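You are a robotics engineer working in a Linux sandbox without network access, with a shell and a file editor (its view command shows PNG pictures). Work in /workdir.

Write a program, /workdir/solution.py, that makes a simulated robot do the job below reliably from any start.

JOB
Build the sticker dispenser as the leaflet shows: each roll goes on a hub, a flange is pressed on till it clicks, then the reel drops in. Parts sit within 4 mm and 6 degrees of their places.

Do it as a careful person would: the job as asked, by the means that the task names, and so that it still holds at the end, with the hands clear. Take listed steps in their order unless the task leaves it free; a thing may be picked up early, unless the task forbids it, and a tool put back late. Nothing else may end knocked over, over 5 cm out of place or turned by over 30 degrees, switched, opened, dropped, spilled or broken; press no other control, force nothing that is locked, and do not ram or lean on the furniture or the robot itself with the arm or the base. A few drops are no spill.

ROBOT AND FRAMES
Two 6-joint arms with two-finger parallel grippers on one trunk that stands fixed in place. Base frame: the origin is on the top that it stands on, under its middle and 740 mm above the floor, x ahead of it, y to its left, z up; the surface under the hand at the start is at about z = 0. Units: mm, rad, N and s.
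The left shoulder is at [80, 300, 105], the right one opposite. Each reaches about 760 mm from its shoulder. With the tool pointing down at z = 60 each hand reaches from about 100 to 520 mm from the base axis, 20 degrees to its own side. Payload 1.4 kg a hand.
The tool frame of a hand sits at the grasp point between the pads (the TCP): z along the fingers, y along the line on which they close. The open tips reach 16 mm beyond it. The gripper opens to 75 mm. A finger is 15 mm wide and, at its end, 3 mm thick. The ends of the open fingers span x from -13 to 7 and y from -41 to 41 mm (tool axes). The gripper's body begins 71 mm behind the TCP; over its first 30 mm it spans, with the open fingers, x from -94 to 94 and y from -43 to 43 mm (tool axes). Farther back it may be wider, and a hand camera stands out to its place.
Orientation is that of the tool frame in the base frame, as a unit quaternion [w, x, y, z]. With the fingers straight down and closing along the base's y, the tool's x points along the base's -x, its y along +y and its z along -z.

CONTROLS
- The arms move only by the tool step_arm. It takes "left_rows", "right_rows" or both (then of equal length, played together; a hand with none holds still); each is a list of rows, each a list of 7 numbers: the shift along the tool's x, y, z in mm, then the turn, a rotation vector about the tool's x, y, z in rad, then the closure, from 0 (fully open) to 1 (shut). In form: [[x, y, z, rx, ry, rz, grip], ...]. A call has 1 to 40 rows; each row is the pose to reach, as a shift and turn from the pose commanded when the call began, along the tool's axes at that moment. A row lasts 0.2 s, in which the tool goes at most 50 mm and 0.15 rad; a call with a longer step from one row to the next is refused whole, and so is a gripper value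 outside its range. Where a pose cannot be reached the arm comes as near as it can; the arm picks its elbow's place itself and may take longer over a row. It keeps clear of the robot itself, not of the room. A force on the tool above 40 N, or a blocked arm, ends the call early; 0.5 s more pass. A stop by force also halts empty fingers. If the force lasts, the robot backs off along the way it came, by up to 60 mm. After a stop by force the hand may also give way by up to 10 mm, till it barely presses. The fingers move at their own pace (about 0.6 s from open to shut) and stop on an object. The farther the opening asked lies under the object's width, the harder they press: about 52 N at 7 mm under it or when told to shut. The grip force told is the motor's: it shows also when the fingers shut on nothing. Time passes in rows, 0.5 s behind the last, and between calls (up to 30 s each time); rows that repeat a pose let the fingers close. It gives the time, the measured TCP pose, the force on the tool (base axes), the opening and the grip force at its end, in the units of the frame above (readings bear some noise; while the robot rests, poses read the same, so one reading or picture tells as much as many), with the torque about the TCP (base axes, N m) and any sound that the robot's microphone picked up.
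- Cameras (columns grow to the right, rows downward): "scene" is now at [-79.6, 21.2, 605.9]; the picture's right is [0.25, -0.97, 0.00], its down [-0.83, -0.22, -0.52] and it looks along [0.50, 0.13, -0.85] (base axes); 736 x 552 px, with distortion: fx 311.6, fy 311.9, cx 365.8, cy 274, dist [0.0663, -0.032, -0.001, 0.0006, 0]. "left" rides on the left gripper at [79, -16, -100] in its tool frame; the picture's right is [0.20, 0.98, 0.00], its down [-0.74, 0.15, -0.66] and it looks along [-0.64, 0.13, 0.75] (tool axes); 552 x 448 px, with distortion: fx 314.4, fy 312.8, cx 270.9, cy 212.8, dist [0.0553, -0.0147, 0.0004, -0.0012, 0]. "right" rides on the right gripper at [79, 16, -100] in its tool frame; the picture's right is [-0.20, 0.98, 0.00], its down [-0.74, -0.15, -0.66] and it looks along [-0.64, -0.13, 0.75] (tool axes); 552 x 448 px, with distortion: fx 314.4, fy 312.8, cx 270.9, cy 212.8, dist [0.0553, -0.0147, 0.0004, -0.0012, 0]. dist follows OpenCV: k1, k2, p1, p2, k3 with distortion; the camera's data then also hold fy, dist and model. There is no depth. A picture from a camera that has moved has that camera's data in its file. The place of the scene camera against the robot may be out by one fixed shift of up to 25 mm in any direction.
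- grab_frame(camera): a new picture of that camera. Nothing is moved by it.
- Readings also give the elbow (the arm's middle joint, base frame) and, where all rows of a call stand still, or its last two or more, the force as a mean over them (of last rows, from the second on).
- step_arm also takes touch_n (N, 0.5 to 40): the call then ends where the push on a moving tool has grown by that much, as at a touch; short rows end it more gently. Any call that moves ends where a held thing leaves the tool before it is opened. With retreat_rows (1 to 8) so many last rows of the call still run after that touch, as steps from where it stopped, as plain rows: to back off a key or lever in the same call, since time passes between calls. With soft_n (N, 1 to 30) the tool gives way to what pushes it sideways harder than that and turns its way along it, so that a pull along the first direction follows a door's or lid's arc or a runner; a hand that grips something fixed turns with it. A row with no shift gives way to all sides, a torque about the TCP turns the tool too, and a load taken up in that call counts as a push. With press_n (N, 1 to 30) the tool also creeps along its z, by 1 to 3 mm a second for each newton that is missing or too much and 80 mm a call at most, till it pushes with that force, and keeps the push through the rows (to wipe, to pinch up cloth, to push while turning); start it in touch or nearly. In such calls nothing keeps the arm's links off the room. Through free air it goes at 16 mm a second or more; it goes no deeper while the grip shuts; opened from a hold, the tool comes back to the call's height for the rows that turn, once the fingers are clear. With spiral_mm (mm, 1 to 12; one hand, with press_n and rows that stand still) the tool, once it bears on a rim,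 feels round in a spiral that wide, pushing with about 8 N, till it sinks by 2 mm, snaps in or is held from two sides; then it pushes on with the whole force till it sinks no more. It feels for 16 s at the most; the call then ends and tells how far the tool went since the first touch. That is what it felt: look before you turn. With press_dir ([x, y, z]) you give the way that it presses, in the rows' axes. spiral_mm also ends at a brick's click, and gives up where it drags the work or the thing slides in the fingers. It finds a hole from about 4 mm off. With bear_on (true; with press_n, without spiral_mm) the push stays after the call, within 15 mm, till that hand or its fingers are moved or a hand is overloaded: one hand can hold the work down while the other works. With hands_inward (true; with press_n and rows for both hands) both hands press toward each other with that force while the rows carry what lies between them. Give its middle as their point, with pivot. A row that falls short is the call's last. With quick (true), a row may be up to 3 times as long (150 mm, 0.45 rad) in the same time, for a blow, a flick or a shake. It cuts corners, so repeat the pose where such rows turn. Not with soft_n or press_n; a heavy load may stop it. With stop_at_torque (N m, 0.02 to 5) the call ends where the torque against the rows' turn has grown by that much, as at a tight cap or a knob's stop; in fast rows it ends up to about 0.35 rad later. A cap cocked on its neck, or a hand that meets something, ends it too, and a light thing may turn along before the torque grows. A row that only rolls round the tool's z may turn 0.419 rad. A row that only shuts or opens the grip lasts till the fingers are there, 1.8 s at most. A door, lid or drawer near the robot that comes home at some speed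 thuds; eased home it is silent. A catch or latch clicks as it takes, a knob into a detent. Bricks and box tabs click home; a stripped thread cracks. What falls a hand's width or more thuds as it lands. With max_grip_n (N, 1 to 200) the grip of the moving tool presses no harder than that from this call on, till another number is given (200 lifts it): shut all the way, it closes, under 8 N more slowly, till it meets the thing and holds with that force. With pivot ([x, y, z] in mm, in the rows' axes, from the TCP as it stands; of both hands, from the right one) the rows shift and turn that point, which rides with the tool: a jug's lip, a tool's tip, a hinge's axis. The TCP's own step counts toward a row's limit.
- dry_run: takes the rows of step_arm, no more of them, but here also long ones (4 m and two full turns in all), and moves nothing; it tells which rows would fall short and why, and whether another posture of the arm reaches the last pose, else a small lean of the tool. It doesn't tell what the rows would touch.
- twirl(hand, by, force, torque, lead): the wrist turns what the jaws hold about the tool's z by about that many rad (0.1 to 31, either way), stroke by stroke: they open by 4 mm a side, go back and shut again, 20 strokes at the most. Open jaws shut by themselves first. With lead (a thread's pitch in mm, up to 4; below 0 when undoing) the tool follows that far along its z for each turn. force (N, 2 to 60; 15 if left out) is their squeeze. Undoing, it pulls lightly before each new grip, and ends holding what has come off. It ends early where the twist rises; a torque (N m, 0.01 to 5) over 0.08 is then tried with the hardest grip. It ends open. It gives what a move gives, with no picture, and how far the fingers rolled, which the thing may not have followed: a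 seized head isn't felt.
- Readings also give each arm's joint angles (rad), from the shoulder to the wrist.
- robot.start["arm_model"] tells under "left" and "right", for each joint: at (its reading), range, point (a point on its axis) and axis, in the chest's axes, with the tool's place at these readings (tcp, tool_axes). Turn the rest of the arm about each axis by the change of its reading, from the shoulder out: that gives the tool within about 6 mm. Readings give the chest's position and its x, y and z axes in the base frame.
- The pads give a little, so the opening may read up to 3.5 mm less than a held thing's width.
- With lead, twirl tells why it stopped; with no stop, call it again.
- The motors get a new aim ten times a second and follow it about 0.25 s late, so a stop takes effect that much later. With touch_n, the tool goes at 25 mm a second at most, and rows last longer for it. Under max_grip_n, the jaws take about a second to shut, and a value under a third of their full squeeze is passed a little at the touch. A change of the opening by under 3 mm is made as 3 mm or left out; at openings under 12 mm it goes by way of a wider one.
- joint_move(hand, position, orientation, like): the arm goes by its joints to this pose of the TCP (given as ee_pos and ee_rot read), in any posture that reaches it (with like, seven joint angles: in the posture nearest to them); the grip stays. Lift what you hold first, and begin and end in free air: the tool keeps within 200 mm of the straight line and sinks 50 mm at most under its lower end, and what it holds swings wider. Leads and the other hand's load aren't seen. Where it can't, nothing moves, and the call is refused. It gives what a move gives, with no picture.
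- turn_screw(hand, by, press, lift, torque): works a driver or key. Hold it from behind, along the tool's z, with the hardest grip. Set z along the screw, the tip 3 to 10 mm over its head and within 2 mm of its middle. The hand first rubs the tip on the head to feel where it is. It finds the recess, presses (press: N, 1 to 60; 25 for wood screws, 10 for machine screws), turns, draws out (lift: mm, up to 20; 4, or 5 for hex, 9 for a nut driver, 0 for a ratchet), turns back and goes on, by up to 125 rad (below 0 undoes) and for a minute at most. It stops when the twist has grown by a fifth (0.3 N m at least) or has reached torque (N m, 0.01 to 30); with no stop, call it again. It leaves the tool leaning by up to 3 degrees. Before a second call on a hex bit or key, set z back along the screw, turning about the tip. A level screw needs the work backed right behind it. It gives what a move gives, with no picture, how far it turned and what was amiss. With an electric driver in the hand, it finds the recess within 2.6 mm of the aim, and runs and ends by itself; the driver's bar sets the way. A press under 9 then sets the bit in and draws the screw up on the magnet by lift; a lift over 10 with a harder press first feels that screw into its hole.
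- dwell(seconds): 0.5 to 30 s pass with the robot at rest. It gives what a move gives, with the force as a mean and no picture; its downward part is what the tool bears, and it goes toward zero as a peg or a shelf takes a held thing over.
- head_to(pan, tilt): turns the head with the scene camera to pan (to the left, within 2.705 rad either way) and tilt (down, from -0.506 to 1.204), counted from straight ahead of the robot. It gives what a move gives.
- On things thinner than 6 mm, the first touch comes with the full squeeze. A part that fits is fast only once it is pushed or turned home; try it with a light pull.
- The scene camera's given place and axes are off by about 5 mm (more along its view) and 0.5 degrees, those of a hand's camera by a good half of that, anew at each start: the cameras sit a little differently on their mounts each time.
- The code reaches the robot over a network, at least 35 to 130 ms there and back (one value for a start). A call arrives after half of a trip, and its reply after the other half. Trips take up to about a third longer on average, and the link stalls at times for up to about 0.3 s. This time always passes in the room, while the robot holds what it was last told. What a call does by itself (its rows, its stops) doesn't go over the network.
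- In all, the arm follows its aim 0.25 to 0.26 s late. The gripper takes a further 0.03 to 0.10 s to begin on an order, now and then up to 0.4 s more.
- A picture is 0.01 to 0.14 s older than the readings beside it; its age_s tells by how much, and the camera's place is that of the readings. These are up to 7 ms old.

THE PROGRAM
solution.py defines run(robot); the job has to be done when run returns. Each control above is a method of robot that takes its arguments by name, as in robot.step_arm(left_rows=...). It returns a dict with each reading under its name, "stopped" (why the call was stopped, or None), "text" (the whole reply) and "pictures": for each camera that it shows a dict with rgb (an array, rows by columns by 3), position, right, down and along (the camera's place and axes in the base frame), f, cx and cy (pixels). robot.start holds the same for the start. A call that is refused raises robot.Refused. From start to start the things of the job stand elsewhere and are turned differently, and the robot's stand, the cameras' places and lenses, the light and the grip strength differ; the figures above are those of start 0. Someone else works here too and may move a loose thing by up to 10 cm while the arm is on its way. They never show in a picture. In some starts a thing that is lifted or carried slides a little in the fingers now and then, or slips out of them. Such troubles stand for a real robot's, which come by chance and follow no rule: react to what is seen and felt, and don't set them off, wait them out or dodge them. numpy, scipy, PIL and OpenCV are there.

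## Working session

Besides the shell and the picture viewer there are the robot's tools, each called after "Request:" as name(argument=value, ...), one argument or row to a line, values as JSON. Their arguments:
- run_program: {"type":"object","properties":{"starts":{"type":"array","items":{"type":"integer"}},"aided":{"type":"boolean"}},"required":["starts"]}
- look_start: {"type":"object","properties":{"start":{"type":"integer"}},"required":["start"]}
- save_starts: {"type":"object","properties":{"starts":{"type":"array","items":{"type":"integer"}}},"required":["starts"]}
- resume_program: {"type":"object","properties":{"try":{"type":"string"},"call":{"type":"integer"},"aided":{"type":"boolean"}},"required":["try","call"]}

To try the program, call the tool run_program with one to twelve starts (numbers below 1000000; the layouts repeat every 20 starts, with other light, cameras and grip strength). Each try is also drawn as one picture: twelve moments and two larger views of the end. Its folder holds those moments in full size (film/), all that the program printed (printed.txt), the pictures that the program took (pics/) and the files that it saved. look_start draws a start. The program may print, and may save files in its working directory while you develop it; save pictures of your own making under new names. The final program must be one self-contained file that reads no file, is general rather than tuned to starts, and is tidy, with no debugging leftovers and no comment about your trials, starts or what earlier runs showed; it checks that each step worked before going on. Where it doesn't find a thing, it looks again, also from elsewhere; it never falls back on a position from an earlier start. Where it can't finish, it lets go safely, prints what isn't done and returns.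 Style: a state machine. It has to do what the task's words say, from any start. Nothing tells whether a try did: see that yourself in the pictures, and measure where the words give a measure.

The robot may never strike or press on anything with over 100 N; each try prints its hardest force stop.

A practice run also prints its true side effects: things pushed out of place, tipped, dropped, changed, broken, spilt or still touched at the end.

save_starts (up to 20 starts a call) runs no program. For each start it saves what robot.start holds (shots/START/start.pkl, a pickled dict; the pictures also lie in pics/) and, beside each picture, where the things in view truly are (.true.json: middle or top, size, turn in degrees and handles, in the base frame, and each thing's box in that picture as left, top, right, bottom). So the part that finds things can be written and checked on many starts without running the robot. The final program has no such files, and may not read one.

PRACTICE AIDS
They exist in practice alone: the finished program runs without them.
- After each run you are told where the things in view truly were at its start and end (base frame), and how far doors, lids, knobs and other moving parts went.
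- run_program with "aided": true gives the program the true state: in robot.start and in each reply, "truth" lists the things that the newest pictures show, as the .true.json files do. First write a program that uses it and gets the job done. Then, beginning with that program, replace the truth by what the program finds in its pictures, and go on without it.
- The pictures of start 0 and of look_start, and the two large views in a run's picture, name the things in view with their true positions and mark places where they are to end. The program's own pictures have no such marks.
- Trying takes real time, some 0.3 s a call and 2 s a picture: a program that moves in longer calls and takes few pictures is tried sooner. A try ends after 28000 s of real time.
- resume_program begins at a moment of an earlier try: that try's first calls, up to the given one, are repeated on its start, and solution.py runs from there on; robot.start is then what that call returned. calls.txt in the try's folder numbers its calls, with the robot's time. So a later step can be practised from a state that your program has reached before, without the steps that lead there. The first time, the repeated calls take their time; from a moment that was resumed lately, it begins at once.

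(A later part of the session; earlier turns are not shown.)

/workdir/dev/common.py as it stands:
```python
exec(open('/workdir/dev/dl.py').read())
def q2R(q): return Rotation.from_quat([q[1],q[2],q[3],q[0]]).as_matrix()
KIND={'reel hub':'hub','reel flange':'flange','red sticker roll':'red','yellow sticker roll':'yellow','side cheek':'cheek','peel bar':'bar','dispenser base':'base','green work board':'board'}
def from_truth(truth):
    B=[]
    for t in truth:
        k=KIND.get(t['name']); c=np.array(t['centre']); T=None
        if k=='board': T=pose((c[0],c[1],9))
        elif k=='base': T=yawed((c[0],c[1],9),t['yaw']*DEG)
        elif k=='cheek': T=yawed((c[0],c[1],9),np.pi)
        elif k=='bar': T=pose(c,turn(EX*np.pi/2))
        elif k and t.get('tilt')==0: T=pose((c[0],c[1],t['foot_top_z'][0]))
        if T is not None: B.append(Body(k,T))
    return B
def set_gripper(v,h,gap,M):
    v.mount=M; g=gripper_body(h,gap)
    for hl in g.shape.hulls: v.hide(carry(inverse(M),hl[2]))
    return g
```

```bash
cd /workdir && cat src/50_planner.py src/55_seats.py
```

```text
# ---------------------------------------------------------------- grasps

class Grasp:
    """A part's pose in the tool frame: one of its points between the pads, its top leaning towards the camera."""

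    def __init__(self, point, lean, width, spin=0, depth=7.0, cost=0.0):
        R = turn(-EY * lean * DEG) @ DOWN @ turn(EZ * spin * DEG)
        self.T, self.lean, self.width, self.cost = pose(EZ * depth - R @ point, R), lean, width, cost

    def as_held(self, T):
        grasp = copy(self)
        grasp.T = T
        return grasp


def roll_grasps():
    return [Grasp((0, 0, 21), lean, 54) for lean in range(-84, 85, 12)]


GRASPS = {
    'yellow': roll_grasps(), 'red': roll_grasps(),
    'hub': [Grasp((0, 0, 52), lean, 24) for lean in range(-120, 121, 12)],
    'spool': [Grasp((0, 0, 78), lean, 10, depth=9) for lean in range(-48, 49, 12)],
    'reel': [Grasp((0, 0, 43), lean, 54) for lean in (-110, -90, -70, 36, 42, 48, 54, 66, 78, 90, 102, 114, 126, 138)],
    'flange': [Grasp((0, 0, 3.2), lean, 20, depth=TIP + 5.5 * np.tan(abs(lean) * DEG), cost=abs(lean + 6) / 25)
               for lean in (-18, -12, -6, 0, 8)],
    'bar': [Grasp((0, 0, at), lean, 11, depth=9, cost=at / 100) for at in (30, 47) for lean in (60, 75, 90, 105, 120)],
    'cheek': [Grasp((0, 2, 57), lean, 10, spin) for lean in range(-48, 49, 12) for spin in (90, -90)]
    + [Grasp((0, 34.3, 64), lean, 21, spin, depth=13, cost=2) for lean in (-50, -42, 42, 50) for spin in (0, 180)],
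}


def grasps_for(part):
    return GRASPS[(part.kind, 'spool', 'reel')[len(part.riders)]]


@lru_cache(maxsize=None)
def symmetries(kind):
    """The poses in which a part looks as it does in its own frame."""
    if kind == 'cheek':
        return np.eye(4)[None]
    spins = [yawed((0, 0, 0), a) for a in np.arange(24) * 15 * DEG]
    flip = pose(2 * SHAPES[kind].middle, turn(EX * np.pi))
    return np.array(spins + [T @ flip for T in spins if kind in ('yellow', 'red', 'bar')])


# ---------------------------------------------------------------- planning

def surface(bodies):
    """Points all over some bodies."""
    return np.vstack([carry(body.T, body.shape.edges(eye)[0][k::9])
                      for body in members(bodies) for k, eye in ((0, 999 * EX), (4, 999 * EY))])


def spread_over(poses, points):
    return (points @ poses[:, :3, :3].transpose(0, 2, 1) + poses[:, None, :3, 3]).reshape(-1, 3)


def clearance(obstacles, poses, points, radii, far=20.0):
    """How near some balls on the tool come to the obstacles or the table, at each of the tool's poses."""
    points, radii = spread_over(poses, points), np.tile(radii, len(poses))
    room = np.minimum(distance(obstacles, points, far + radii), points[:, 2]) - radii
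    return room.reshape(len(poses), -1).min(1)


def awkwardness(q):
    """The cost of working at these joint angles; endless where they leave no room to correct."""
    room = slack(q)
    cost = 12 * np.maximum(0.25 - room, 0) + 0.15 * q[..., 5] ** 2 + 0.3 * (q[..., 4] - np.pi / 2) ** 2
    return np.where(room > 0.05, cost, np.inf)


class Stance:
    """A tool pose T at which a part is taken or left. The empty hand comes and goes along its fingers."""

    BACK = 36.0

    def __init__(self, T, cost, opening):
        self.T, self.cost, self.opening = T, cost, opening

    @property
    def hover(self):
        return self.T @ pose((0, 0, -self.BACK))


class Station:
    """A pose of a part, from or to which it goes straight up or down by rise, among some obstacles."""

    def __init__(self, room, part, T, rise, obstacles, taking, blocked=False):
        self.room, self.part, self.rise, self.taking, self.blocked = room, part.twin(T), rise, taking, blocked
        self.obstacles = [body for body in obstacles + room.posts
                          if np.linalg.norm(body.centre - self.part.centre) < body.shape.radius + 380]
        self.known = {}

    def options(self, arm, grasp):
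        """The tool's poses for a grasp, the cheapest for the arm first, and the best stance if known."""
        if (arm, grasp) not in self.known:
            poses = self.part.T @ symmetries(self.part.kind) @ inverse(grasp.T)
            ways = np.array([poses, poses @ pose((0, 0, -Stance.BACK)), pose((0, 0, self.rise)) @ poses])
            cost = awkwardness(arm.joints(ways)).max(0) + 1.2 * (1 + poses[:, 2, 2])
            points, radii = hand_cloud(arm.name, grasp.width)
            cost[((poses[:, 2, :3] @ points.T + poses[:, 2, 3:] - radii).min(1) < 1) | self.blocked] = np.inf
            order = np.argsort(cost)
            self.known[arm, grasp] = [poses[order], cost[order], None]
        return self.known[arm, grasp]

    def bound(self, arm, grasp):
        _, costs, best = self.options(arm, grasp)
        return best.cost if best else costs[0]

    def stance(self, arm, grasp):
        entry = self.options(arm, grasp)
        if entry[2] is None:
            best = Stance(None, np.inf, 0)
            for T, cost in zip(*entry[:2]):
                if cost >= best.cost - 0.1:
                    break
                for spare, extra in ((20, 0), (11, 1)) if self.taking else ((9, 0),):
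                    opening = min(grasp.width + spare, OPEN)
                    total = cost + extra
                    total += self.crowding(arm, T, grasp.width, opening) if total < best.cost else np.inf
                    best = Stance(T, total, opening) if total < best.cost else best
            entry[2] = best
        return entry[2]

    def is_open(self, arms):
        """Whether any hand can work here at all."""
        return any(self.stance(*pair).cost < np.inf for pair in product(arms, grasps_for(self.part)))

    def crowding(self, arm, T, width, opening):
        """The cost of how near the hand comes to other things on its ways in and out."""
        empty = np.array([T @ pose((0, 0, -back)) for back in (0, 10, 22, Stance.BACK)])
        laden = np.array([shifted(T, EZ * up) for up in np.linspace(0, self.rise, 4)])
        opened, closed = hand_cloud(arm.name, opening), hand_cloud(arm.name, width)
        room = clearance(self.obstacles, empty, *opened).min()
        if room > 1:
            room = min(room, clearance(self.obstacles, laden, *closed).min())
        if room <= 1 or clearance(self.part.group, empty, *opened, far=3).min() < -0.5:
            return np.inf
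        cloth = (self.room.over_clutter(carry(T, opened[0])) - opened[1]).min()
        return 8 / room + 0.05 * max(-cloth, 0)


class Leg:
    """One arm takes a part with one grasp and leaves it elsewhere."""

    def __init__(self, arm, grasp, take, leave):
        self.arm, self.grasp, self.take = arm, grasp, take
        self.cost = 3 + grasp.cost + arm.mishaps[grasp] + take.cost + leave.cost


def best_leg(arms, grasps, start, end, limit=np.inf):
    """The cheapest leg between two stations, or None if there is none under the limit."""
    def bound(pair):
        first, second = (start, end) if len(start.known) > len(end.known) else (end, start)
        cost = 3 + pair[1].cost + first.bound(*pair)
        return cost + second.bound(*pair) if cost < limit else np.inf
    best = None
    for pair in sorted(product(arms, grasps), key=bound):
        if bound(pair) < limit - 0.3 and end.stance(*pair) and bound(pair) < limit - 0.3:
            leg = Leg(*pair, start.stance(*pair), end.stance(*pair))
            if leg.cost < limit:
                best, limit = leg, leg.cost
    return best


def way_clearance(room, arm, path, obstacles):
    """For each set of joint angles, how near the arm and its load come to anything."""
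    points, radii = hand_cloud(arm.name, round(arm.gap))
    if arm.load:
        load = surface([arm.load])
        points, radii = np.vstack([points, load]), np.r_[radii, np.zeros(len(load))]
    poses = np.array([arm.pose_at(q) for q in path])
    links = np.array([skeleton(arm.side, q)[0][2:] for q in path]).reshape(-1, 3)
    cloth = (room.over_clutter(spread_over(poses, points)).reshape(len(path), -1) - radii).min(1)
    return np.min([clearance(obstacles, poses, points, radii, far=30), np.maximum(cloth + 20, 12),
                   distance(obstacles, links, 80).reshape(len(path), -1).min(1) - 45], axis=0)


def route(room, arm, start, goal, obstacles):
    """Joint angles that lead from start to goal with room to spare, or None.

    The arm rises by its shoulder, swings over and comes down again; it may fold up on the way.
    """
    ends = way_clearance(room, arm, [start, goal], obstacles)
    tips = np.array([arm.pose_at(q)[:3, 3] for q in (start, goal)])
    checked = {}

    def spare(a, b):
        key = a.tobytes() + b.tobytes()
        if key not in checked:
            path = np.linspace(a, b, 3 + int(span(arm.side, a, b) / 14))
            away = np.linalg.norm(np.array([arm.pose_at(q)[:3, 3] for q in path])[:, None] - tips, axis=2)
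            wanted = np.minimum(25, (ends - 2 + 0.25 * away).min(1))
            checked[key] = (way_clearance(room, arm, path, obstacles) - wanted).min() - 99 * (slack(path[1:]).min() < -0.03)
        return checked[key]

    rises = sorted(product((0, 0.12, 0.25, 0.42, 0.65), repeat=2), key=sum)
    best = (-9, None)
    for folded, (a, b) in product((False, True), rises):
        corners = [start, start - SHOULDER * a, goal - SHOULDER * b, goal]
        if folded:
            corners[2:2] = [np.r_[q[0], FOLDED[1:4], q[4:]] for q in (start, goal)]
        corners = [start] + [q for last, q in zip(corners, corners[1:]) if abs(q - last).max() > 1e-6]
        least = 0.0
        for p, q in zip(corners, corners[1:]):
            least = min(least, spare(p, q)) if least > best[0] else least
        if least > best[0]:
            best = (least, corners[1:])
        if least == 0:
            break
    return best[1]


def viewpoint(room, arm, point, obstacles):
    """Joint angles at which the hand's camera sees a point from well above, and their cost."""
    heading = np.arctan2(*(point - foot_of(arm.side))[1::-1])
    poses, costs = [], []
    for away, tilt, off, roll in product((215, 260, 330), range(-15, 50, 15), (20, 32), (0, -35, 35, -70, 70)):
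        R = tilted(point, heading, tilt * DEG)[:3, :3] @ turn(EZ * roll * DEG)
        ray = R @ [-np.sin(off * DEG), 0.15 * arm.side * np.sin(off * DEG), np.cos(off * DEG)]
        poses.append(pose(point - away * ray - R @ arm.mount[:3, 3], R))
        costs.append(away / 60 + 3 * abs(ray[2] + 0.8) + 99 * (poses[-1][2, 3] < 135))
    angles = arm.joints(np.array(poses))
    costs = np.array(costs) + awkwardness(angles)
    for k in np.argsort(costs)[:40]:
        eye = (poses[k] @ arm.mount)[:3, 3]
        sight = np.linspace(eye, point + 45 * unit(eye - point), 25)
        if (costs[k] < 50 and way_clearance(room, arm, [angles[k]], obstacles)[0] > 22
                and distance(room.posts + room.placed, sight).min() > 0):
            return angles[k], costs[k]
    return None, np.inf


def free_spots(room, part, count=8):
    """Level places on the board or in front of it, well apart, with room for a part."""
    points = carry(room.board.T, list(product((-200, -85, -50, -15, 20, 55, 85), range(-285, 286, 15), [0])))
    points[:, 2] = room.floor(points)
    others = [body for body in members(room.placed) if body not in part.group]
    holders = carry(room.board.T, [(*xy, 0) for xy in BLOCKS + STANDS + [(BAR_REST[0], y) for y in (-70, 70)]])
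    free = np.min([distance(others, points + EZ * 8, 110), distance(room.posts, points, 170) - 60,
                   np.linalg.norm(points[:, None] - holders, axis=2).min(1) - 24], axis=0)
    free[(room.over_clutter(points) < 0) | (points[:, 0] < 130)] = 0
    spots = []
    while len(spots) < count and free.max() > 0.6 * part.shape.radius + 16:
        spots.append(points[free.argmax()])
        free[np.linalg.norm(points - spots[-1], axis=1) < 75] = 0
    return spots


FOLDED = joint_angles(1, tilted((340, 300, 235), 0, 28 * DEG))
PARKED = np.r_[-1.35, FOLDED[1:]]
# ---------------------------------------------------------------- where the parts belong

class Seat:
    """A place for a part: a pose on a holder, which it enters straight from above by depth.

    tip is the point of the part that has to meet the holder's mouth, and play how nearly.
    """

    def __init__(self, holder, relative, depth=0.0, tip=(0, 0, 0), play=2.0, fall=0.0, cost=0.0):
        self.holder, self.relative, self.depth, self.tip = holder, relative, depth, np.array(tip, float)
        self.play, self.fall, self.cost = play, fall, cost

    @property
    def T(self):
        return self.holder.T @ self.relative

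    def nearest(self, part, T):
        """The seated pose of a part that is nearest to a pose of it."""
        seated = self.T @ symmetries(part.kind)
        seated = seated[np.einsum('nij,ij->n', seated[:, :3, :3], T[:3, :3]).argmax()]
        if part.kind == 'cheek':
            return seated
        return pose(seated[:3, 3], swing(T[:3, 2], seated[:3, 2]) @ T[:3, :3])

    def offset(self, part):
        """By how many mm and degrees a part is off this seat."""
        twist = twist_to(self.nearest(part, part.T), part.T, part.centre)
        return np.linalg.norm(twist[:3]), np.linalg.norm(twist[3:]) / DEG

    def holds(self, part, mm=3.5, degrees=5.5):
        return all(np.array(self.offset(part)) < (mm, degrees))

    def let_go_higher(self, fall):
        seat = copy(self)
        seat.fall, seat.cost = fall, self.cost + 0.3 * fall
        return seat


def cheek_seats(base):
    return [Seat(base, pose((s * SLOT, 0, SLOT_FLOOR)), depth=PLATE - SLOT_FLOOR, play=0.5) for s in (-1, 1)]


def block_seats(board):
    return [Seat(board, pose((*xy, BLOCK_TOP - 10)), depth=10, play=0.5) for xy in BLOCKS]


def roll_seat(hub):
    return Seat(hub, pose((0, 0, ROLL_SEAT)), depth=HUB_LENGTH - ROLL_SEAT, play=1.2)


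def flange_seat(hub):
    return Seat(hub, pose((0, 0, FLANGE_SEAT)), depth=HUB_LENGTH - FLANGE_SEAT, play=0.4)


def reel_seat(base, colour):
    s = {'yellow': -1, 'red': 1}[colour]
    return Seat(base, pose((3 * s, 18, 64.5), turn(EY * s * np.pi / 2)), depth=24, tip=(0, 0, 44), play=0.6)


def bar_seat(base):
    return Seat(base, pose((0, -30, 39), turn(EY * np.pi / 2)), depth=16, play=1.0)


def seats_for(room, part):
    """The seats on other parts that are ready for a part."""
    bases, hubs = room.parts('base'), room.parts('hub')
    if part.kind in ('yellow', 'red'):
        return [roll_seat(hub) for hub in hubs if not hub.riders]
    if part.kind == 'flange':
        return [flange_seat(hub) for hub in hubs if len(hub.riders) == 1]
    if part.kind == 'hub':
        return [reel_seat(base, part.riders[0].kind) for base in bases if len(part.riders) == 2]
    if part.kind == 'bar':
        return [bar_seat(base) for base in bases if len(base.riders) >= 2]
    return [seat for base in bases for seat in cheek_seats(base) if part.kind == 'cheek']


def rests(room, part):
    """Where a part can be put down for a while, the safest first."""
    tilt, headings = {'hub': (38.2, 8), 'cheek': (0, 8), 'bar': (90, 4)}.get(part.kind, (0, 1))
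    seats = []
    for spot, k in product(free_spots(room, part), range(headings)):
        twin = room.resting(part, turn(EZ * k * 2 * np.pi / headings) @ turn(EY * tilt * DEG), spot)
        seats.append(Seat(room.board, inverse(room.board.T) @ twin.T, cost=2))
    return seats
```

```bash
cd /workdir && cat src/60_eyes.py src/75_plans.py; cat dev/debug.py dev/build.py dev/v.py
```

```text
# ---------------------------------------------------------------- keeping track of things

def lock(view, bodies, others):
    """Sets a camera's pose by bodies whose places are known."""
    home, best = view.T, (0.0, view.T)
    for T in candidates(view, view, bodies, others):
        view.T = T
        outline, _ = refine(view, bodies, {view: home}, others, reach=(6, 3), noise=2.5)
        best = max(best, ((outline.support() - 0.25).sum(), view.T), key=lambda entry: entry[0])
    view.T = best[1]
    return best[0] > 0


def widened(body, mm, degrees):
    twin = body.twin()
    twin.cov = body.cov + body.leeway(mm, degrees)
    return twin


class Eyes:
    """Keeps the model of the room and the arms' errors in step with the pictures."""

    def __init__(self, robot, room, arms):
        self.robot, self.room, self.arms = robot, room, arms
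        self.scene_shift, self.scene_turn = np.zeros(3), np.eye(4)

    def overview(self, picture=None):
        """Takes in a picture of the scene camera."""
        room, view = self.room, View(picture or self.robot.grab_frame(camera='scene')['pictures']['scene'])
        given, view.T = view.T, shifted(view.T @ self.scene_turn, self.scene_shift)
        hide_robot(view, [(arm.side, arm.q) for arm in self.arms])
        if room.board:
            view.cov = spread(2, 0.25)
            lock(view, [room.board] + [body for body in room.placed if body.inspected], room.bodies)
        else:
            room.find_board(view)
        if room.board:
            self.scene_shift = view.centre - given[:3, 3]
            self.scene_turn = pose(R=given[:3, :3].T @ view.T[:3, :3])
            if not room.leaflet:
                room.find_leaflet(view)
            for body in list(room.placed):
                self.glance(view, body)
            room.take_stock(view)
            room.note_clutter(view)

    def glance(self, view, body):
        """Checks from afar that a part is still where it was."""
        others = [other for other in self.room.bodies if other is not body]
        if Match(view, body, others).seen > 0.5:
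            match = fit(view, widened(body, 2, 2), others, [body.T], reach=(4, 3))
            if not match.good:
                self.relocate(view, body, match)
            elif np.linalg.norm(match.body.centre - body.centre) > 8:
                self.room.put(body, match)
                body.inspected = False

    def relocate(self, view, body, poor):
        """Looks around for a part that a picture does not bear out."""
        match = self.room.search(view, body, body.centre)
        if match and match.score > poor.score:
            self.room.put(body, match)
            body.inspected = False
        elif poor.colour < 0.35 and poor.seen > 0.55:
            self.room.lose(body)

    def look(self, arm):
        """Takes in a picture of a hand's camera. Returns the parts that it bears out."""
        room, view = self.room, arm.picture()
        hide_robot(view, [(other.side, other.q) for other in self.arms if other is not arm])
        expected = view.T
        lock(view, [room.board] + [body for body in room.placed if body.inspected or body.kind == 'base'],
             room.bodies + view.load)
        seen = [arm.load] if arm.load and self.check_load(view, arm.load) else []
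        seen += [body for body in list(room.placed) if self.check(view, body)]
        room.take_stock(view)
        for body in members(seen):
            body.cov = body.cov + body.leeway(0.15, 0.15)
        free = {view: expected, **{body: body.T for body in members(seen)}}
        _, covs = refine(view, [room.board] + seen, free, room.bodies + view.load, reach=(3, 2))
        arm.learn(expected, view, covs.pop(view))
        for body, cov in covs.items():
            body.cov = cov
        return seen

    def check(self, view, body):
        """Brings a part's pose up to date. Says whether it can be used to set the camera."""
        room = self.room
        others = [other for other in room.bodies if other is not body] + view.load
        if not (view.relative(body)[2, 3] > 0 and view.inside(view.project(body.centre), -250)):
            return False
        now = Match(view, body, others)
        near = np.linalg.norm(body.centre - view.centre) < 400
        if now.seen < 0.3 or not near:
            return body.inspected and near and now.seen > 0.08 and now.edges > 0.3
        if body.inspected and now.good and now.edges > 0.55:
            return True
        match = fit(view, widened(body, 3, 3), others)
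        if not body.inspected and body.kind != 'base' and now.seen > 0.5:
            for rival, favour in ((room.recognise(view, body, others, body.centre), 0.0), (room.in_holder(view, body), 0.25)):
                if rival and rival.score > match.score - favour * abs(match.score):
                    match = rival
        if body.inspected and now.good and match.score < now.score + 0.15 * abs(now.score):
            return True
        if not match.good:
            self.relocate(view, body, match)
            return False
        if body.inspected or match.seen > 0.55:
            room.put(body, match)
            body.cov, body.inspected = match.cov + body.leeway(0.7, 0.3), True
        return body.inspected

    def check_load(self, view, load):
        """Follows a part that may have slid in the fingers."""
        others = self.room.bodies + view.load[:1]
        now = Match(view, load, others)
        if now.good and now.edges > 0.55:
            load.cov = load.cov + load.leeway(0.3, 0.5)
            return True
        match = fit(view, widened(load, 5, 8), others)
        if match.score > now.score + 0.1 * abs(now.score):
            load.move(match.T)
            load.cov, now = match.cov + load.leeway(0.3, 0.5), match
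        return now.good
# ---------------------------------------------------------------- choosing what to do

class Plan:
    """A leg that takes a part to a seat."""

    def __init__(self, leg, part, seat):
        self.leg, self.arm, self.part, self.seat, self.cost = leg, leg.arm, part, seat, leg.cost + seat.cost


class Planner:
    """Finds the next leg on the way of some part to some seat."""

    DETOUR = 20.0

    def __init__(self, room, hands, arms):
        self.room, self.hands, self.arms = room, hands, arms

    def next_leg(self, parts, seats):
        return self.direct(parts, seats) or self.relayed(parts, seats) or self.clearing(parts, seats)

    def direct(self, parts, seats):
        """The cheapest plan that brings one of the parts to one of the seats, or None."""
        best = None
        for part in parts:
            source = self.hands.source(part)
            for seat in seats:
                limit = best.cost - seat.cost if best else np.inf
                leg = best_leg(self.arms, grasps_for(part), source, self.hands.target(part, seat), limit)
                best = Plan(leg, part, seat) if leg else best
        return best

    def relayed(self, parts, seats):
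        """The first of two legs that lead to one of the seats by way of a rest, or None."""
        best, limit = None, np.inf
        for part in parts:
            source, targets = self.hands.source(part), [self.hands.target(part, seat) for seat in seats]
            targets = [target for target in targets if target.is_open(self.arms)]
            stops = rests(self.room, part) if targets and source.is_open(self.arms) else []
            middle = (part.centre + seats[0].T[:3, 3]) / 2
            for k, stop in enumerate(sorted(stops, key=lambda stop: np.linalg.norm(stop.T[:3, 3] - middle))):
                if best and k >= 16:
                    break
                first = best_leg(self.arms, grasps_for(part), source, self.hands.target(part, stop), limit - 4)
                onward = first and self.hands.source(part, stop.T)
                for target in targets if first else ():
                    second = best_leg(self.arms, grasps_for(part), onward, target, limit - first.cost - stop.cost)
                    if second:
                        best, limit = Plan(first, part, stop), first.cost + stop.cost + second.cost
        return best

    def clearing(self, parts, seats):
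        """A plan that takes a loose part out of the way, or None."""
        spots = np.array([part.centre for part in parts] + [seat.T[:3, 3] for seat in seats])

        def away(point):
            return np.linalg.norm((spots - point)[:, :2], axis=1).min()

        holders = [seat.holder for seat in seats]
        loose = [body for body in self.room.placed if body.kind != 'base' and body not in holders and away(body.centre) < 190]
        for body in sorted(loose, key=lambda body: away(body.centre)):
            self.room.placed.remove(body)
            others = [part for part in parts if part is not body]
            helps = self.direct(others, seats) or self.relayed(others, seats)
            self.room.placed.append(body)
            stops = [stop for stop in rests(self.room, body) if away(stop.T[:3, 3]) > 130] if helps else []
            plan = self.direct([body], stops[:24])
            if plan:
                return plan
        return None

    def workplace(self, base, colour):
        """The bare hub and the block with which a reel is made most easily."""
        def cost(parts, seat):
            plan = self.direct(parts, [seat])
            return plan.cost if plan else self.DETOUR

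        options, hubs = [], self.room.parts('hub')
        for block in block_seats(self.room.board):
            there = [hub for hub in hubs if block.holds(hub)]
            for hub in [hub for hub in there or hubs if not hub.riders]:
                total, T = 0 if there else cost([hub], block), hub.T
                hub.move(block.T)
                total += cost(self.room.parts(colour), roll_seat(hub)) + cost(self.room.parts('flange'), flange_seat(hub))
                hub.riders = [Body(colour, roll_seat(hub).T), Body('flange', flange_seat(hub).T)]
                total += cost([hub], reel_seat(base, colour))
                hub.riders = []
                hub.move(T)
                options.append((total, hub, block))
        note('workplaces', np.array([o[0] for o in options]))  #D
        return min(options, key=lambda option: option[0], default=(0, None, None))[1:]

# ================================================================ development only
import pickle, time, sys, types, os, traceback
np.set_printoptions(precision=1, suppress=True, linewidth=200)
DBG = {'log': None, 'calls': 0, 'pics': 0, 't': 0.0, 'truth': {}, 'looks': 0, 'robot': None, 't0': time.time(), 'real': 0.0}


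def note(*a):
    if DBG['log'] is None:
        DBG['log'] = open('notes.txt', 'w')
    print('[%d %.0fs]' % (DBG['calls'], DBG['t']), *[round(float(x), 2) if isinstance(x, (float, np.floating)) else
          tuple(round(float(y), 1) for y in x) if isinstance(x, tuple) else x for x in a], file=DBG['log'], flush=True)


class Spy:
    def __init__(self, robot):
        self.robot, self.start, self.Refused = robot, robot.start, robot.Refused
        self.replies = open('replies.pkl', 'wb')

    def __getattr__(self, name):
        def call(**kw):
            t = time.time()
            DBG['calls'] += 1
            try:
                r = getattr(self.robot, name)(**kw)
            except self.Refused as e:
                note('REFUSED', name, e)
                raise
            DBG['real'] += time.time() - t
            DBG['t'] = r.get('t', DBG['t'])
            if r.get('truth'):
                DBG['truth'] = r['truth']
            DBG['pics'] += name == 'grab_frame'
            pickle.dump((name, kw, {k: v for k, v in r.items() if k != 'pictures'}), self.replies)
            odd = [l for l in r.get('text', '').splitlines() if not l.startswith(('t:', 'left_', 'right_', 'chest', 'head pan', 'left joints', 'right joints'))]
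            if name != 'grab_frame' and (r.get('stopped') or odd):
                note('REPLY', name, r.get('stopped'), ' / '.join(odd)[:200])
            return r
        return call


class Saver(pickle.Pickler):
    def persistent_id(self, o):
        if isinstance(o, Spy):
            return ('robot',)
        if isinstance(o, type) and globals().get(o.__name__) is o and o.__name__ not in ('Rotation', 'ConvexHull'):
            return ('class', o.__name__)
        if isinstance(o, Shape):
            for k, s in SHAPES.items():
                if s is o:
                    return ('shape', k)
        return None


class Loader(pickle.Unpickler):
    def persistent_load(self, p):
        return DBG['robot'] if p[0] == 'robot' else globals()[p[1]] if p[0] == 'class' else SHAPES[p[1]]


def checkpoint(job):
    note('==', job.state, *[b.kind + '?' for b in job.room.missing], '(%.0f/%.0f)' % (DBG['real'], time.time() - DBG['t0']))
    os.makedirs('state', exist_ok=True)
    Saver(open('state/job_%s%04d.pkl' % (job.state, DBG['calls']), 'wb')).dump(job)


def _wrap():
    look, overview = Eyes.look, Eyes.overview

    def logged_look(self, arm):
        os.makedirs('state', exist_ok=True)
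        Saver(open('state/look%04d.pkl' % (DBG['calls'] + 1), 'wb')).dump((self, arm, DBG['pics'] + 1))
        before, was = arm.T, {b: (b.T, b.inspected) for b in self.room.placed + [arm.load] * bool(arm.load)}
        seen = look(self, arm)
        d = twist_to(before, arm.T, before[:3, 3])
        moved = ['%s%s%s' % (b.kind, '' if was[b][1] else '*', twist_to(was[b][0], b.T, b.centre)[:3].round(1)) for b in seen
                 if b in was and np.linalg.norm(twist_to(was[b][0], b.T, b.centre)[:3]) > 0.7]
        note('  look', DBG['pics'], arm.name[0], d[:3], d[3:] / DEG, ''.join(b.kind[0] if b.kind != 'bar' else 'B' for b in seen), *moved,
             *['NEW ' + b.kind for b in self.room.placed if b not in was], *['LOST ' + b.kind for b in was if b in self.room.missing])
        return seen

    def logged_overview(self, picture=None):
        os.makedirs('state', exist_ok=True)
        Saver(open('state/over%04d.pkl' % (DBG['calls'] + 1), 'wb')).dump((self, None, DBG['pics'] + 1))
        was = {b: b.T for b in self.room.placed}
        overview(self, picture)
        note('  overview', DBG['pics'], *['NEW %s%s' % (b.kind, b.centre.round()) for b in self.room.placed if b not in was],
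             *['MOVED %s%s' % (b.kind, b.centre.round()) for b in self.room.placed if b in was and b.T is not was[b]],
             *['LOST ' + b.kind for b in was if b in self.room.missing])
    Eyes.look, Eyes.overview = logged_look, logged_overview


def run(robot):
    _wrap()
    DBG['robot'] = Spy(robot)
    try:
        if RESUME:
            job = Loader(open(RESUME, 'rb')).load()
            DBG['calls'] = int(RESUME[-8:-4])
        else:
            job = Job(DBG['robot'])
        job.run()
    except Exception:
        note(traceback.format_exc())
        print(traceback.format_exc()[-900:])
    note('END real %.0f/%.0f' % (DBG['real'], time.time() - DBG['t0']))
    print('calls', DBG['calls'], 't', DBG['t'], 'real %.0f/%.0f' % (DBG['real'], time.time() - DBG['t0']))
"""build.py [final | RESUME.pkl]: concatenates src/ into solution.py"""
import glob,sys,re
final=sys.argv[1:]==['final']
parts=[open(f).read().rstrip('\n') for f in sorted(glob.glob('/workdir/src/[0-9]*.py'))]
s=parts[0]+'\n\n'+'\n\n\n'.join(parts[1:])+'\n'
if final: s=''.join(l for l in s.splitlines(True) if not l.rstrip().endswith('#D'))
else: s+='RESUME = %r\n'%(sys.argv[1] if sys.argv[1:] else None)+open('/workdir/dev/debug.py').read()
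open('/workdir/solution.py','w').write(s); compile(s,'solution.py','exec'); print(len(s.splitlines()),'lines')
"""v.py RUN [-s scale] [-c x0,y0,x1,y1] CALL...: replays looks, draws pics/a.png"""
exec(open('/workdir/dev/rp.py').read())
a=sys.argv[2:]; s=1.4; crop=None; cols=2
while a[0][0]=='-':
    if a[0]=='-s': s=float(a[1])
    if a[0]=='-c': crop=list(map(float,a[1].split(',')))
    if a[0]=='-n': cols=int(a[1])
    a=a[2:]
ims=[]
for c in map(int,a):
    t=time.time(); eyes,arm,v,seen=relook(sys.argv[1],c); t=time.time()-t
    out=[]
    for b in eyes.room.placed+v.load[1:]:
        m=Match(v,b,[x for x in eyes.room.bodies+v.load if x is not b])
        if m.seen>0.1: out.append('%s%s(%.2f %.2f %.2f)'%(b.kind,'+' if seen and b in seen else '',m.seen,m.edges,m.colour))
    print(c,'%.1fs'%t,*out)
    ims.append(show(eyes,v,s,str(c),crop))
grid(ims,min(cols,len(ims)),'/workdir/pics/a.png')
```

```bash
cd /workdir && cat dev/rp.py; ls runs | tail; grep -v "look\|travel\|overview\|align\|take miss" runs/011_start18/notes.txt | cut -c1-170 | head -90; python3 dev/v.py 011_start18 -s 1.3 50 139
```

```text
"""offline replay helpers"""
exec(open('/workdir/dev/common.py').read())
RESUME=None
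_src=open('/workdir/dev/debug.py').read()
exec(_src[:_src.index('def checkpoint')])
def note(*a): print(*[round(float(x),2) if isinstance(x,(float,np.floating)) else x for x in a])
def checkpoint(j): pass
def rundir(r): return r if '/' in str(r) else sorted(glob.glob('/workdir/runs/%s*'%r))[0]
def picfiles(r): return sorted(f for f in glob.glob(rundir(r)+'/pics/*.png') if not os.path.basename(f).startswith('000'))
class Off:
    Refused=RuntimeError
    def __init__(s): s.pic=None
    def grab_frame(s,camera): return {'pictures':{camera:s.pic}}
DBG['robot']=Off()
def load(r,name): return Loader(open(rundir(r)+'/state/'+name+'.pkl','rb')).load()
def replies(r):
    f=open(rundir(r)+'/replies.pkl','rb'); out=[]
    try:
        while 1: out.append(pickle.load(f))
    except EOFError: return out
VIEWS=[]
_init=View.__init__
def _spy(self,p): _init(self,p); VIEWS[:]=[self]
View.__init__=_spy
def relook(r,call,run=True):
    name=('look%04d' if os.path.exists(rundir(r)+'/state/look%04d.pkl'%call) else 'over%04d')%call
    eyes,arm,k=load(r,name); DBG['robot'].pic=loadpic(picfiles(r)[k-1])
    if not run: return eyes,arm
    seen=eyes.look(arm) if arm else eyes.overview()
    return eyes,arm,VIEWS[0],seen
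def show(eyes,view,s=1.5,txt=None,crop=None):
    b=[x for x in eyes.room.bodies if x.kind!='leaflet']+view.load
    im=draw(view,Outline(view,b),s=s,extra=None)
    if crop: h,w=im.shape[:2]; im=im[int(crop[1]*h):int(crop[3]*h),int(crop[0]*w):int(crop[2]*w)].copy()
    if txt: cv2.putText(im,txt,(5,18),0,0.55,(0,255,255),2)
    return im
005_start17
005_start19
006_start19
007_start11
008_start3
009_start3
010_start6
011_start18
011_start3
011_start9
[0 0s] == survey base? cheek? cheek? bar? yellow? red? hub? hub? flange? flange? (0/0)
[16 43s] == decide (24/40)
[17 43s] == plan (25/42)
[17 43s] PLAN cheek 1 | cheek [459.5 223.9  48.5] left lean -24 cost 5.61 to [413.1  85.7  14.9] base
[17 43s] == take (25/42)
[23 60s] at grasp [-0.1  0.4  0.9]
[24 61s] gap 9.5 10 58.2
[26 63s] == bring (38/57)
[28 70s] bring [-0.  -0.1 -0.1] [-0.  -0.2 -0.2]
[30 72s] == insert (48/68)
[36 78s] entered 0 6.94 of 14.0 [ 2.7 -2.1  0.8]
[37 80s] seated -0.43 [ 0.8 -0.5  1.5]
[37 80s] == release (58/78)
[40 84s] left cheek True (0.4, 0.9)
[40 84s] == decide (61/81)
[41 84s] == plan (61/83)
[41 84s] PLAN cheek 2 | cheek [ 458.6 -176.5   48.5] right lean -42 cost 7.84 to [420.9 -88.4  15.1] base
[41 84s] == take (61/83)
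[45 98s] at grasp [-0.1  0.7  1.1]
[46 99s] gap 20.5 21 58.4
[48 101s] == bring (73/96)
[50 107s] == bring (78/102)
[53 114s] == set_aside (85/110)
[53 114s] == bring (85/110)
[55 118s] bring [-0.4  0.1  0.1] [-0.1 -0.1 -0. ]
[57 120s] == insert (90/116)
[63 125s] entered 0 0.51 of 0.0 [ 0.1 -0.2  2.1]
[63 125s] == release (95/122)
[66 128s] left cheek True (0.9, 0.8)
[66 128s] == decide (99/126)
[67 128s] == plan (100/127)
[70 138s] == decide (105/133)
[71 138s] == plan (106/134)
[71 138s] PLAN cheek 2 | cheek [ 322.7 -261.3   48.9] left lean -48 cost 4.93 to [421.1 -88.3  15. ] base
[71 138s] == take (106/134)
[79 151s] at grasp [-1.4  0.   1. ]
[80 152s] gap 9.5 10 58.1
[82 154s] == bring (117/146)
[84 161s] bring [ 0.5  0.4 -0.1] [ 0.1  0.  -0.2]
[86 164s] == insert (127/158)
[96 173s] entered 0 6.74 of 14.0 [-0.3  0.4  0.2]
[97 175s] seated 0.11 [ 0.1 -1.3  2.5]
[97 175s] == release (143/174)
[100 178s] left cheek True (0.8, 0.7)
[100 178s] == decide (146/178)
[101 178s] workplaces [42.3 27.9 22.7 42.8]
[101 178s] == plan (147/183)
[101 178s] PLAN the hub for the yellow roll | hub [404.3 226.8  52.9] left lean -12 cost 3.85 to [354.4 209.   11. ] board
[101 178s] == take (147/183)
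[109 193s] at grasp [ 0.7 -0.9  0.6]
[110 194s] gap 23.1 24 57.9
[112 196s] == bring (157/195)
[114 198s] bring [-0.  0. -0.] [-0.  0. -0.]
[116 201s] == insert (162/200)
[120 205s] entered 0 1.88 of 10 [-0.6  0.8 -0.9]
[121 206s] seated 0.09 [-0.9 -0.8  3.3]
[121 206s] == release (167/206)
[124 209s] left hub True (0.9, 0.2)
[124 209s] == decide (170/209)
[125 209s] == plan (171/210)
[125 209s] PLAN the yellow roll | yellow [ 487.8 -274.2   29.7] right lean -48 cost 5.45 to [353.7 209.   33.5] hub
[125 209s] == take (171/210)
[134 226s] at grasp [ 0.1 -1.6 -0.3]
[135 228s] gap 53.0 54 21.8
[137 230s] == bring (183/224)
[139 237s] == bring (189/230)
[144 247s] == bring (198/241)
[149 257s] == bring (208/252)
[154 267s] == bring (217/263)
[159 277s] == bring (227/275)
[164 288s] == bring (239/288)
[169 298s] == bring (250/301)
[174 309s] == bring (262/315)
[179 319s] == bring (275/329)
[184 329s] == bring (285/341)
[189 339s] == bring (295/352)
[194 349s] == bring (305/363)
[199 360s] == bring (316/376)
[204 369s] == bring (326/387)
[209 380s] == bring (336/399)
[214 391s] == bring (347/411)
[219 401s] == bring (358/423)
[224 412s] == bring (369/436)
[229 423s] == bring (381/450)
[234 434s] == bring (393/463)
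[239 443s] == bring (404/476)
[244 453s] == bring (415/488)
[249 464s] == bring (428/502)
[254 474s] == bring (440/516)
[259 485s] == bring (453/531)
50 0.7s bar+(0.20 0.34 0.92) hub(0.17 0.50 0.76) flange(1.00 0.51 0.99) cheek(0.96 0.66 0.20)
139 0.3s red(1.00 0.59 0.84) yellow+(1.00 0.65 0.83)
```

View /workdir/pics/a.png

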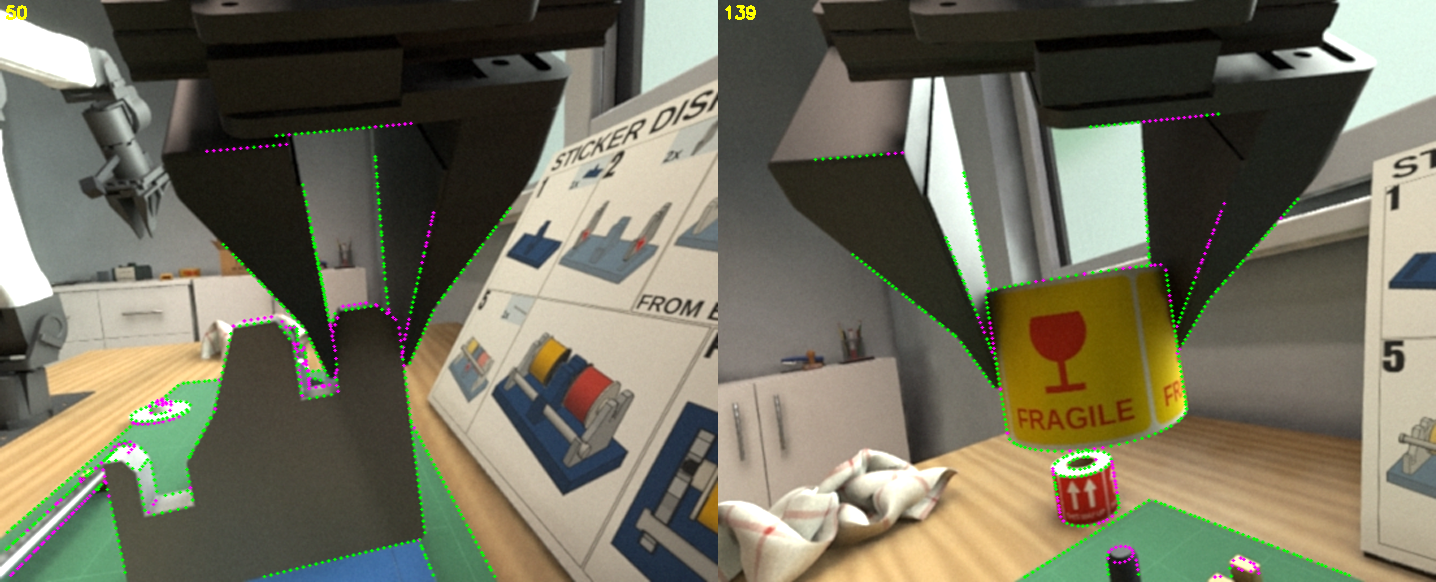

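```bash
cd /workdir && for r in 011_start3 011_start9; do grep -n "entered\|seated\|press\|REPLY\|left flange" runs/$r/notes.txt | grep -A16 -m1 "of 22" | cut -c1-190; done; grep -n "red" runs/011_start9/notes.txt | cut -c1-200 | head -20
```

```text
123:[105 177s] entered 0 15.12 of 22.0 [1.5 0.6 0.2]
124:[106 179s] seated 0.83 [1.6 1.3 3.3]
125:[106 179s] == press (153/188)
126:[107 180s] press 8 None 0.26 [-3.7 -1.6  3.9] [ 0.6 -0.3  0.6] [ 0.1 -0.3 -0.1]
127:[108 181s] press 14 None -0.47 [ 1.6  1.1 12.6] [ 0.9 -0.8  0.7] [-0.  -0.2 -0.1]
128:[109 182s] press 19 None -1.05 [-1.8 -0.5 15.7] [0.6 0.2 0.6] [-0.  -0.3  0.2]
129:[110 183s] press 24 None -1.8 [ 0.  -0.4 20.2] [0.9 0.4 0.8] [-0.  -0.3  0. ]
130:[111 184s] REPLY step_arm None heard: snap
131:[111 184s] press 29 None -2.8 [-1.7 -1.2 23.2] [ 1.9 -1.1  1. ] [-0.  -0.4 -0.3]
132:[112 186s] press 34 None -7.27 [-0.4  0.2 28.1] [3.3 0.4 4.5] [ 0.  -0.8  0.2]
133:[113 187s] press 38 None -9.07 [ 1.7  0.6 32.6] [3.1 1.4 1.8] [ 0.2 -0.9  0.1]
136:[117 193s] left flange True (0.7, 0.2)
174:[155 309s] REPLY step_arm stopped in row 4 (left hand): the arm was blocked; the commanded pose is now the measured one stops so far: 1 / stopped in row 4 (left hand): the arm was blocke
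177:[156 310s] REPLY dwell None stops so far: 1
178:[157 312s] REPLY step_arm None stops so far: 1
182:[158 313s] REPLY dwell None stops so far: 1
183:[159 315s] REPLY step_arm None stops so far: 1
119:[105 180s] entered 0 14.52 of 22.0 [-3.9  5.2 -3.7]
120:[106 182s] seated 2.99 [ 4.7 -6.4  3.1]
121:[106 182s] == press (155/193)
122:[107 184s] press 8 None 1.81 [ 1.5 -2.5  7.3] [0.6 0.6 1.2] [ 0.  -0.6  0.1]
123:[108 186s] press 14 None 0.41 [ 2.9 -3.8 13.8] [1.5 0.2 1.4] [ 0.2 -0.4  0.1]
124:[109 187s] press 19 None -0.65 [ 0.8 -2.6 17.3] [0.9 0.2 1.1] [-0.1 -0.5  0.1]
125:[110 189s] press 24 None -1.93 [-3.8  2.1 19.1] [ 1.7 -0.4  1.3] [ 0.1 -0.4  0.1]
126:[111 190s] REPLY step_arm None heard: snap
127:[111 190s] press 29 None -7.45 [-2.7  3.1 22. ] [ 5.  -0.8  5.5] [-0.9 -0.9  0.3]
128:[112 192s] press 34 None -10.2 [-1.5 -0.3 30.2] [ 4.  -1.2  2.8] [-0.3 -0.7 -0.1]
129:[113 194s] REPLY step_arm stopped in row 4 (left hand): the arm was blocked; the commanded pose is now the measured one stops so far: 1 / stopped in row 4 (left hand): the arm was blocke
130:[113 194s] press 38 stopped in row 4 (left hand): the arm was blocked; the commanded pose is now the measured one 1.21 [ 0.6 -1.1  5.3] [  2.    2.1 -11.4] [ 1.5  0.5 -0. ]
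131:[114 195s] REPLY step_arm None stops so far: 1
133:[115 197s] REPLY step_arm None stops so far: 1
134:[116 199s] REPLY step_arm None stops so far: 1
136:[117 199s] left flange True (1.6, 0.6)
143:[119 202s] REPLY step_arm None stops so far: 1
1:[0 0s] == survey base? cheek? cheek? bar? yellow? red? hub? hub? flange? flange? (0/0)
5:[7 19s]   overview 1 NEW cheek[452. 344.  48.] NEW red[393. 507.  20.]
7:[9 23s]   look 2 l [10.  12.1 -0.9] [-1.3  1.1  1.9] hcr hub*[-1.5 -0.8  0.2] red*[-2.5 -2.8  3.5] NEW flange
36:[35 74s] entered 0 6.27 of 14.0 [ 2.2 -0.6  0.2]
61:[57 104s] entered 0 7.12 of 14.0 [0.7 0.5 0.7]
88:[78 139s] entered 0 57.22 of 66.0 [ 0.1  0.4 -0.4]
98:[86 155s]   look 31 l [1.2 0.4 1.3] [-0.4 -0.7  0.5] rf red[-0.2 -0.6  0.4]
109:[96 166s]   look 34 l [ 0.6 -0.7  0.1] [-0.1 -0.4  0.1] fr red[ 0.1 -1.5  1.7]
119:[105 180s] entered 0 14.52 of 22.0 [-3.9  5.2 -3.7]
129:[113 194s] REPLY step_arm stopped in row 4 (left hand): the arm was blocked; the commanded pose is now the measured one stops so far: 1 / stopped in row 4 (left hand): the arm was blocked; the com
130:[113 194s] press 38 stopped in row 4 (left hand): the arm was blocked; the commanded pose is now the measured one 1.21 [ 0.6 -1.1  5.3] [  2.    2.1 -11.4] [ 1.5  0.5 -0. ]
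169:[134 226s]   look 47 l [-0.5 -0.3 -0.7] [ 0.1  0.2 -0.2] fr red[-7.2 -2.2 -2.7]
190:[150 295s] REPLY step_arm stopped in row 27 (left hand): the arm was blocked; the commanded pose is now the measured one stops so far: 2 / stopped in row 27 (left hand): the arm was blocked; the c
196:[154 311s] entered 0 66.63 of 0.0 [ 0.6  0.3 13. ]
222:[175 408s] entered 1 62.34 of 0.0 [-2.7 -0.4 15.5]
223:[176 417s] REPLY step_arm stopped in row 39 (left hand): the arm was blocked; the commanded pose is now the measured one stops so far: 3 / stopped in row 39 (left hand): the arm was blocked; the c
224:[176 417s] TROUBLE the left arm was stopped: stopped in row 39 (left hand): the arm was blocked; the commanded pose is now the measured one
```

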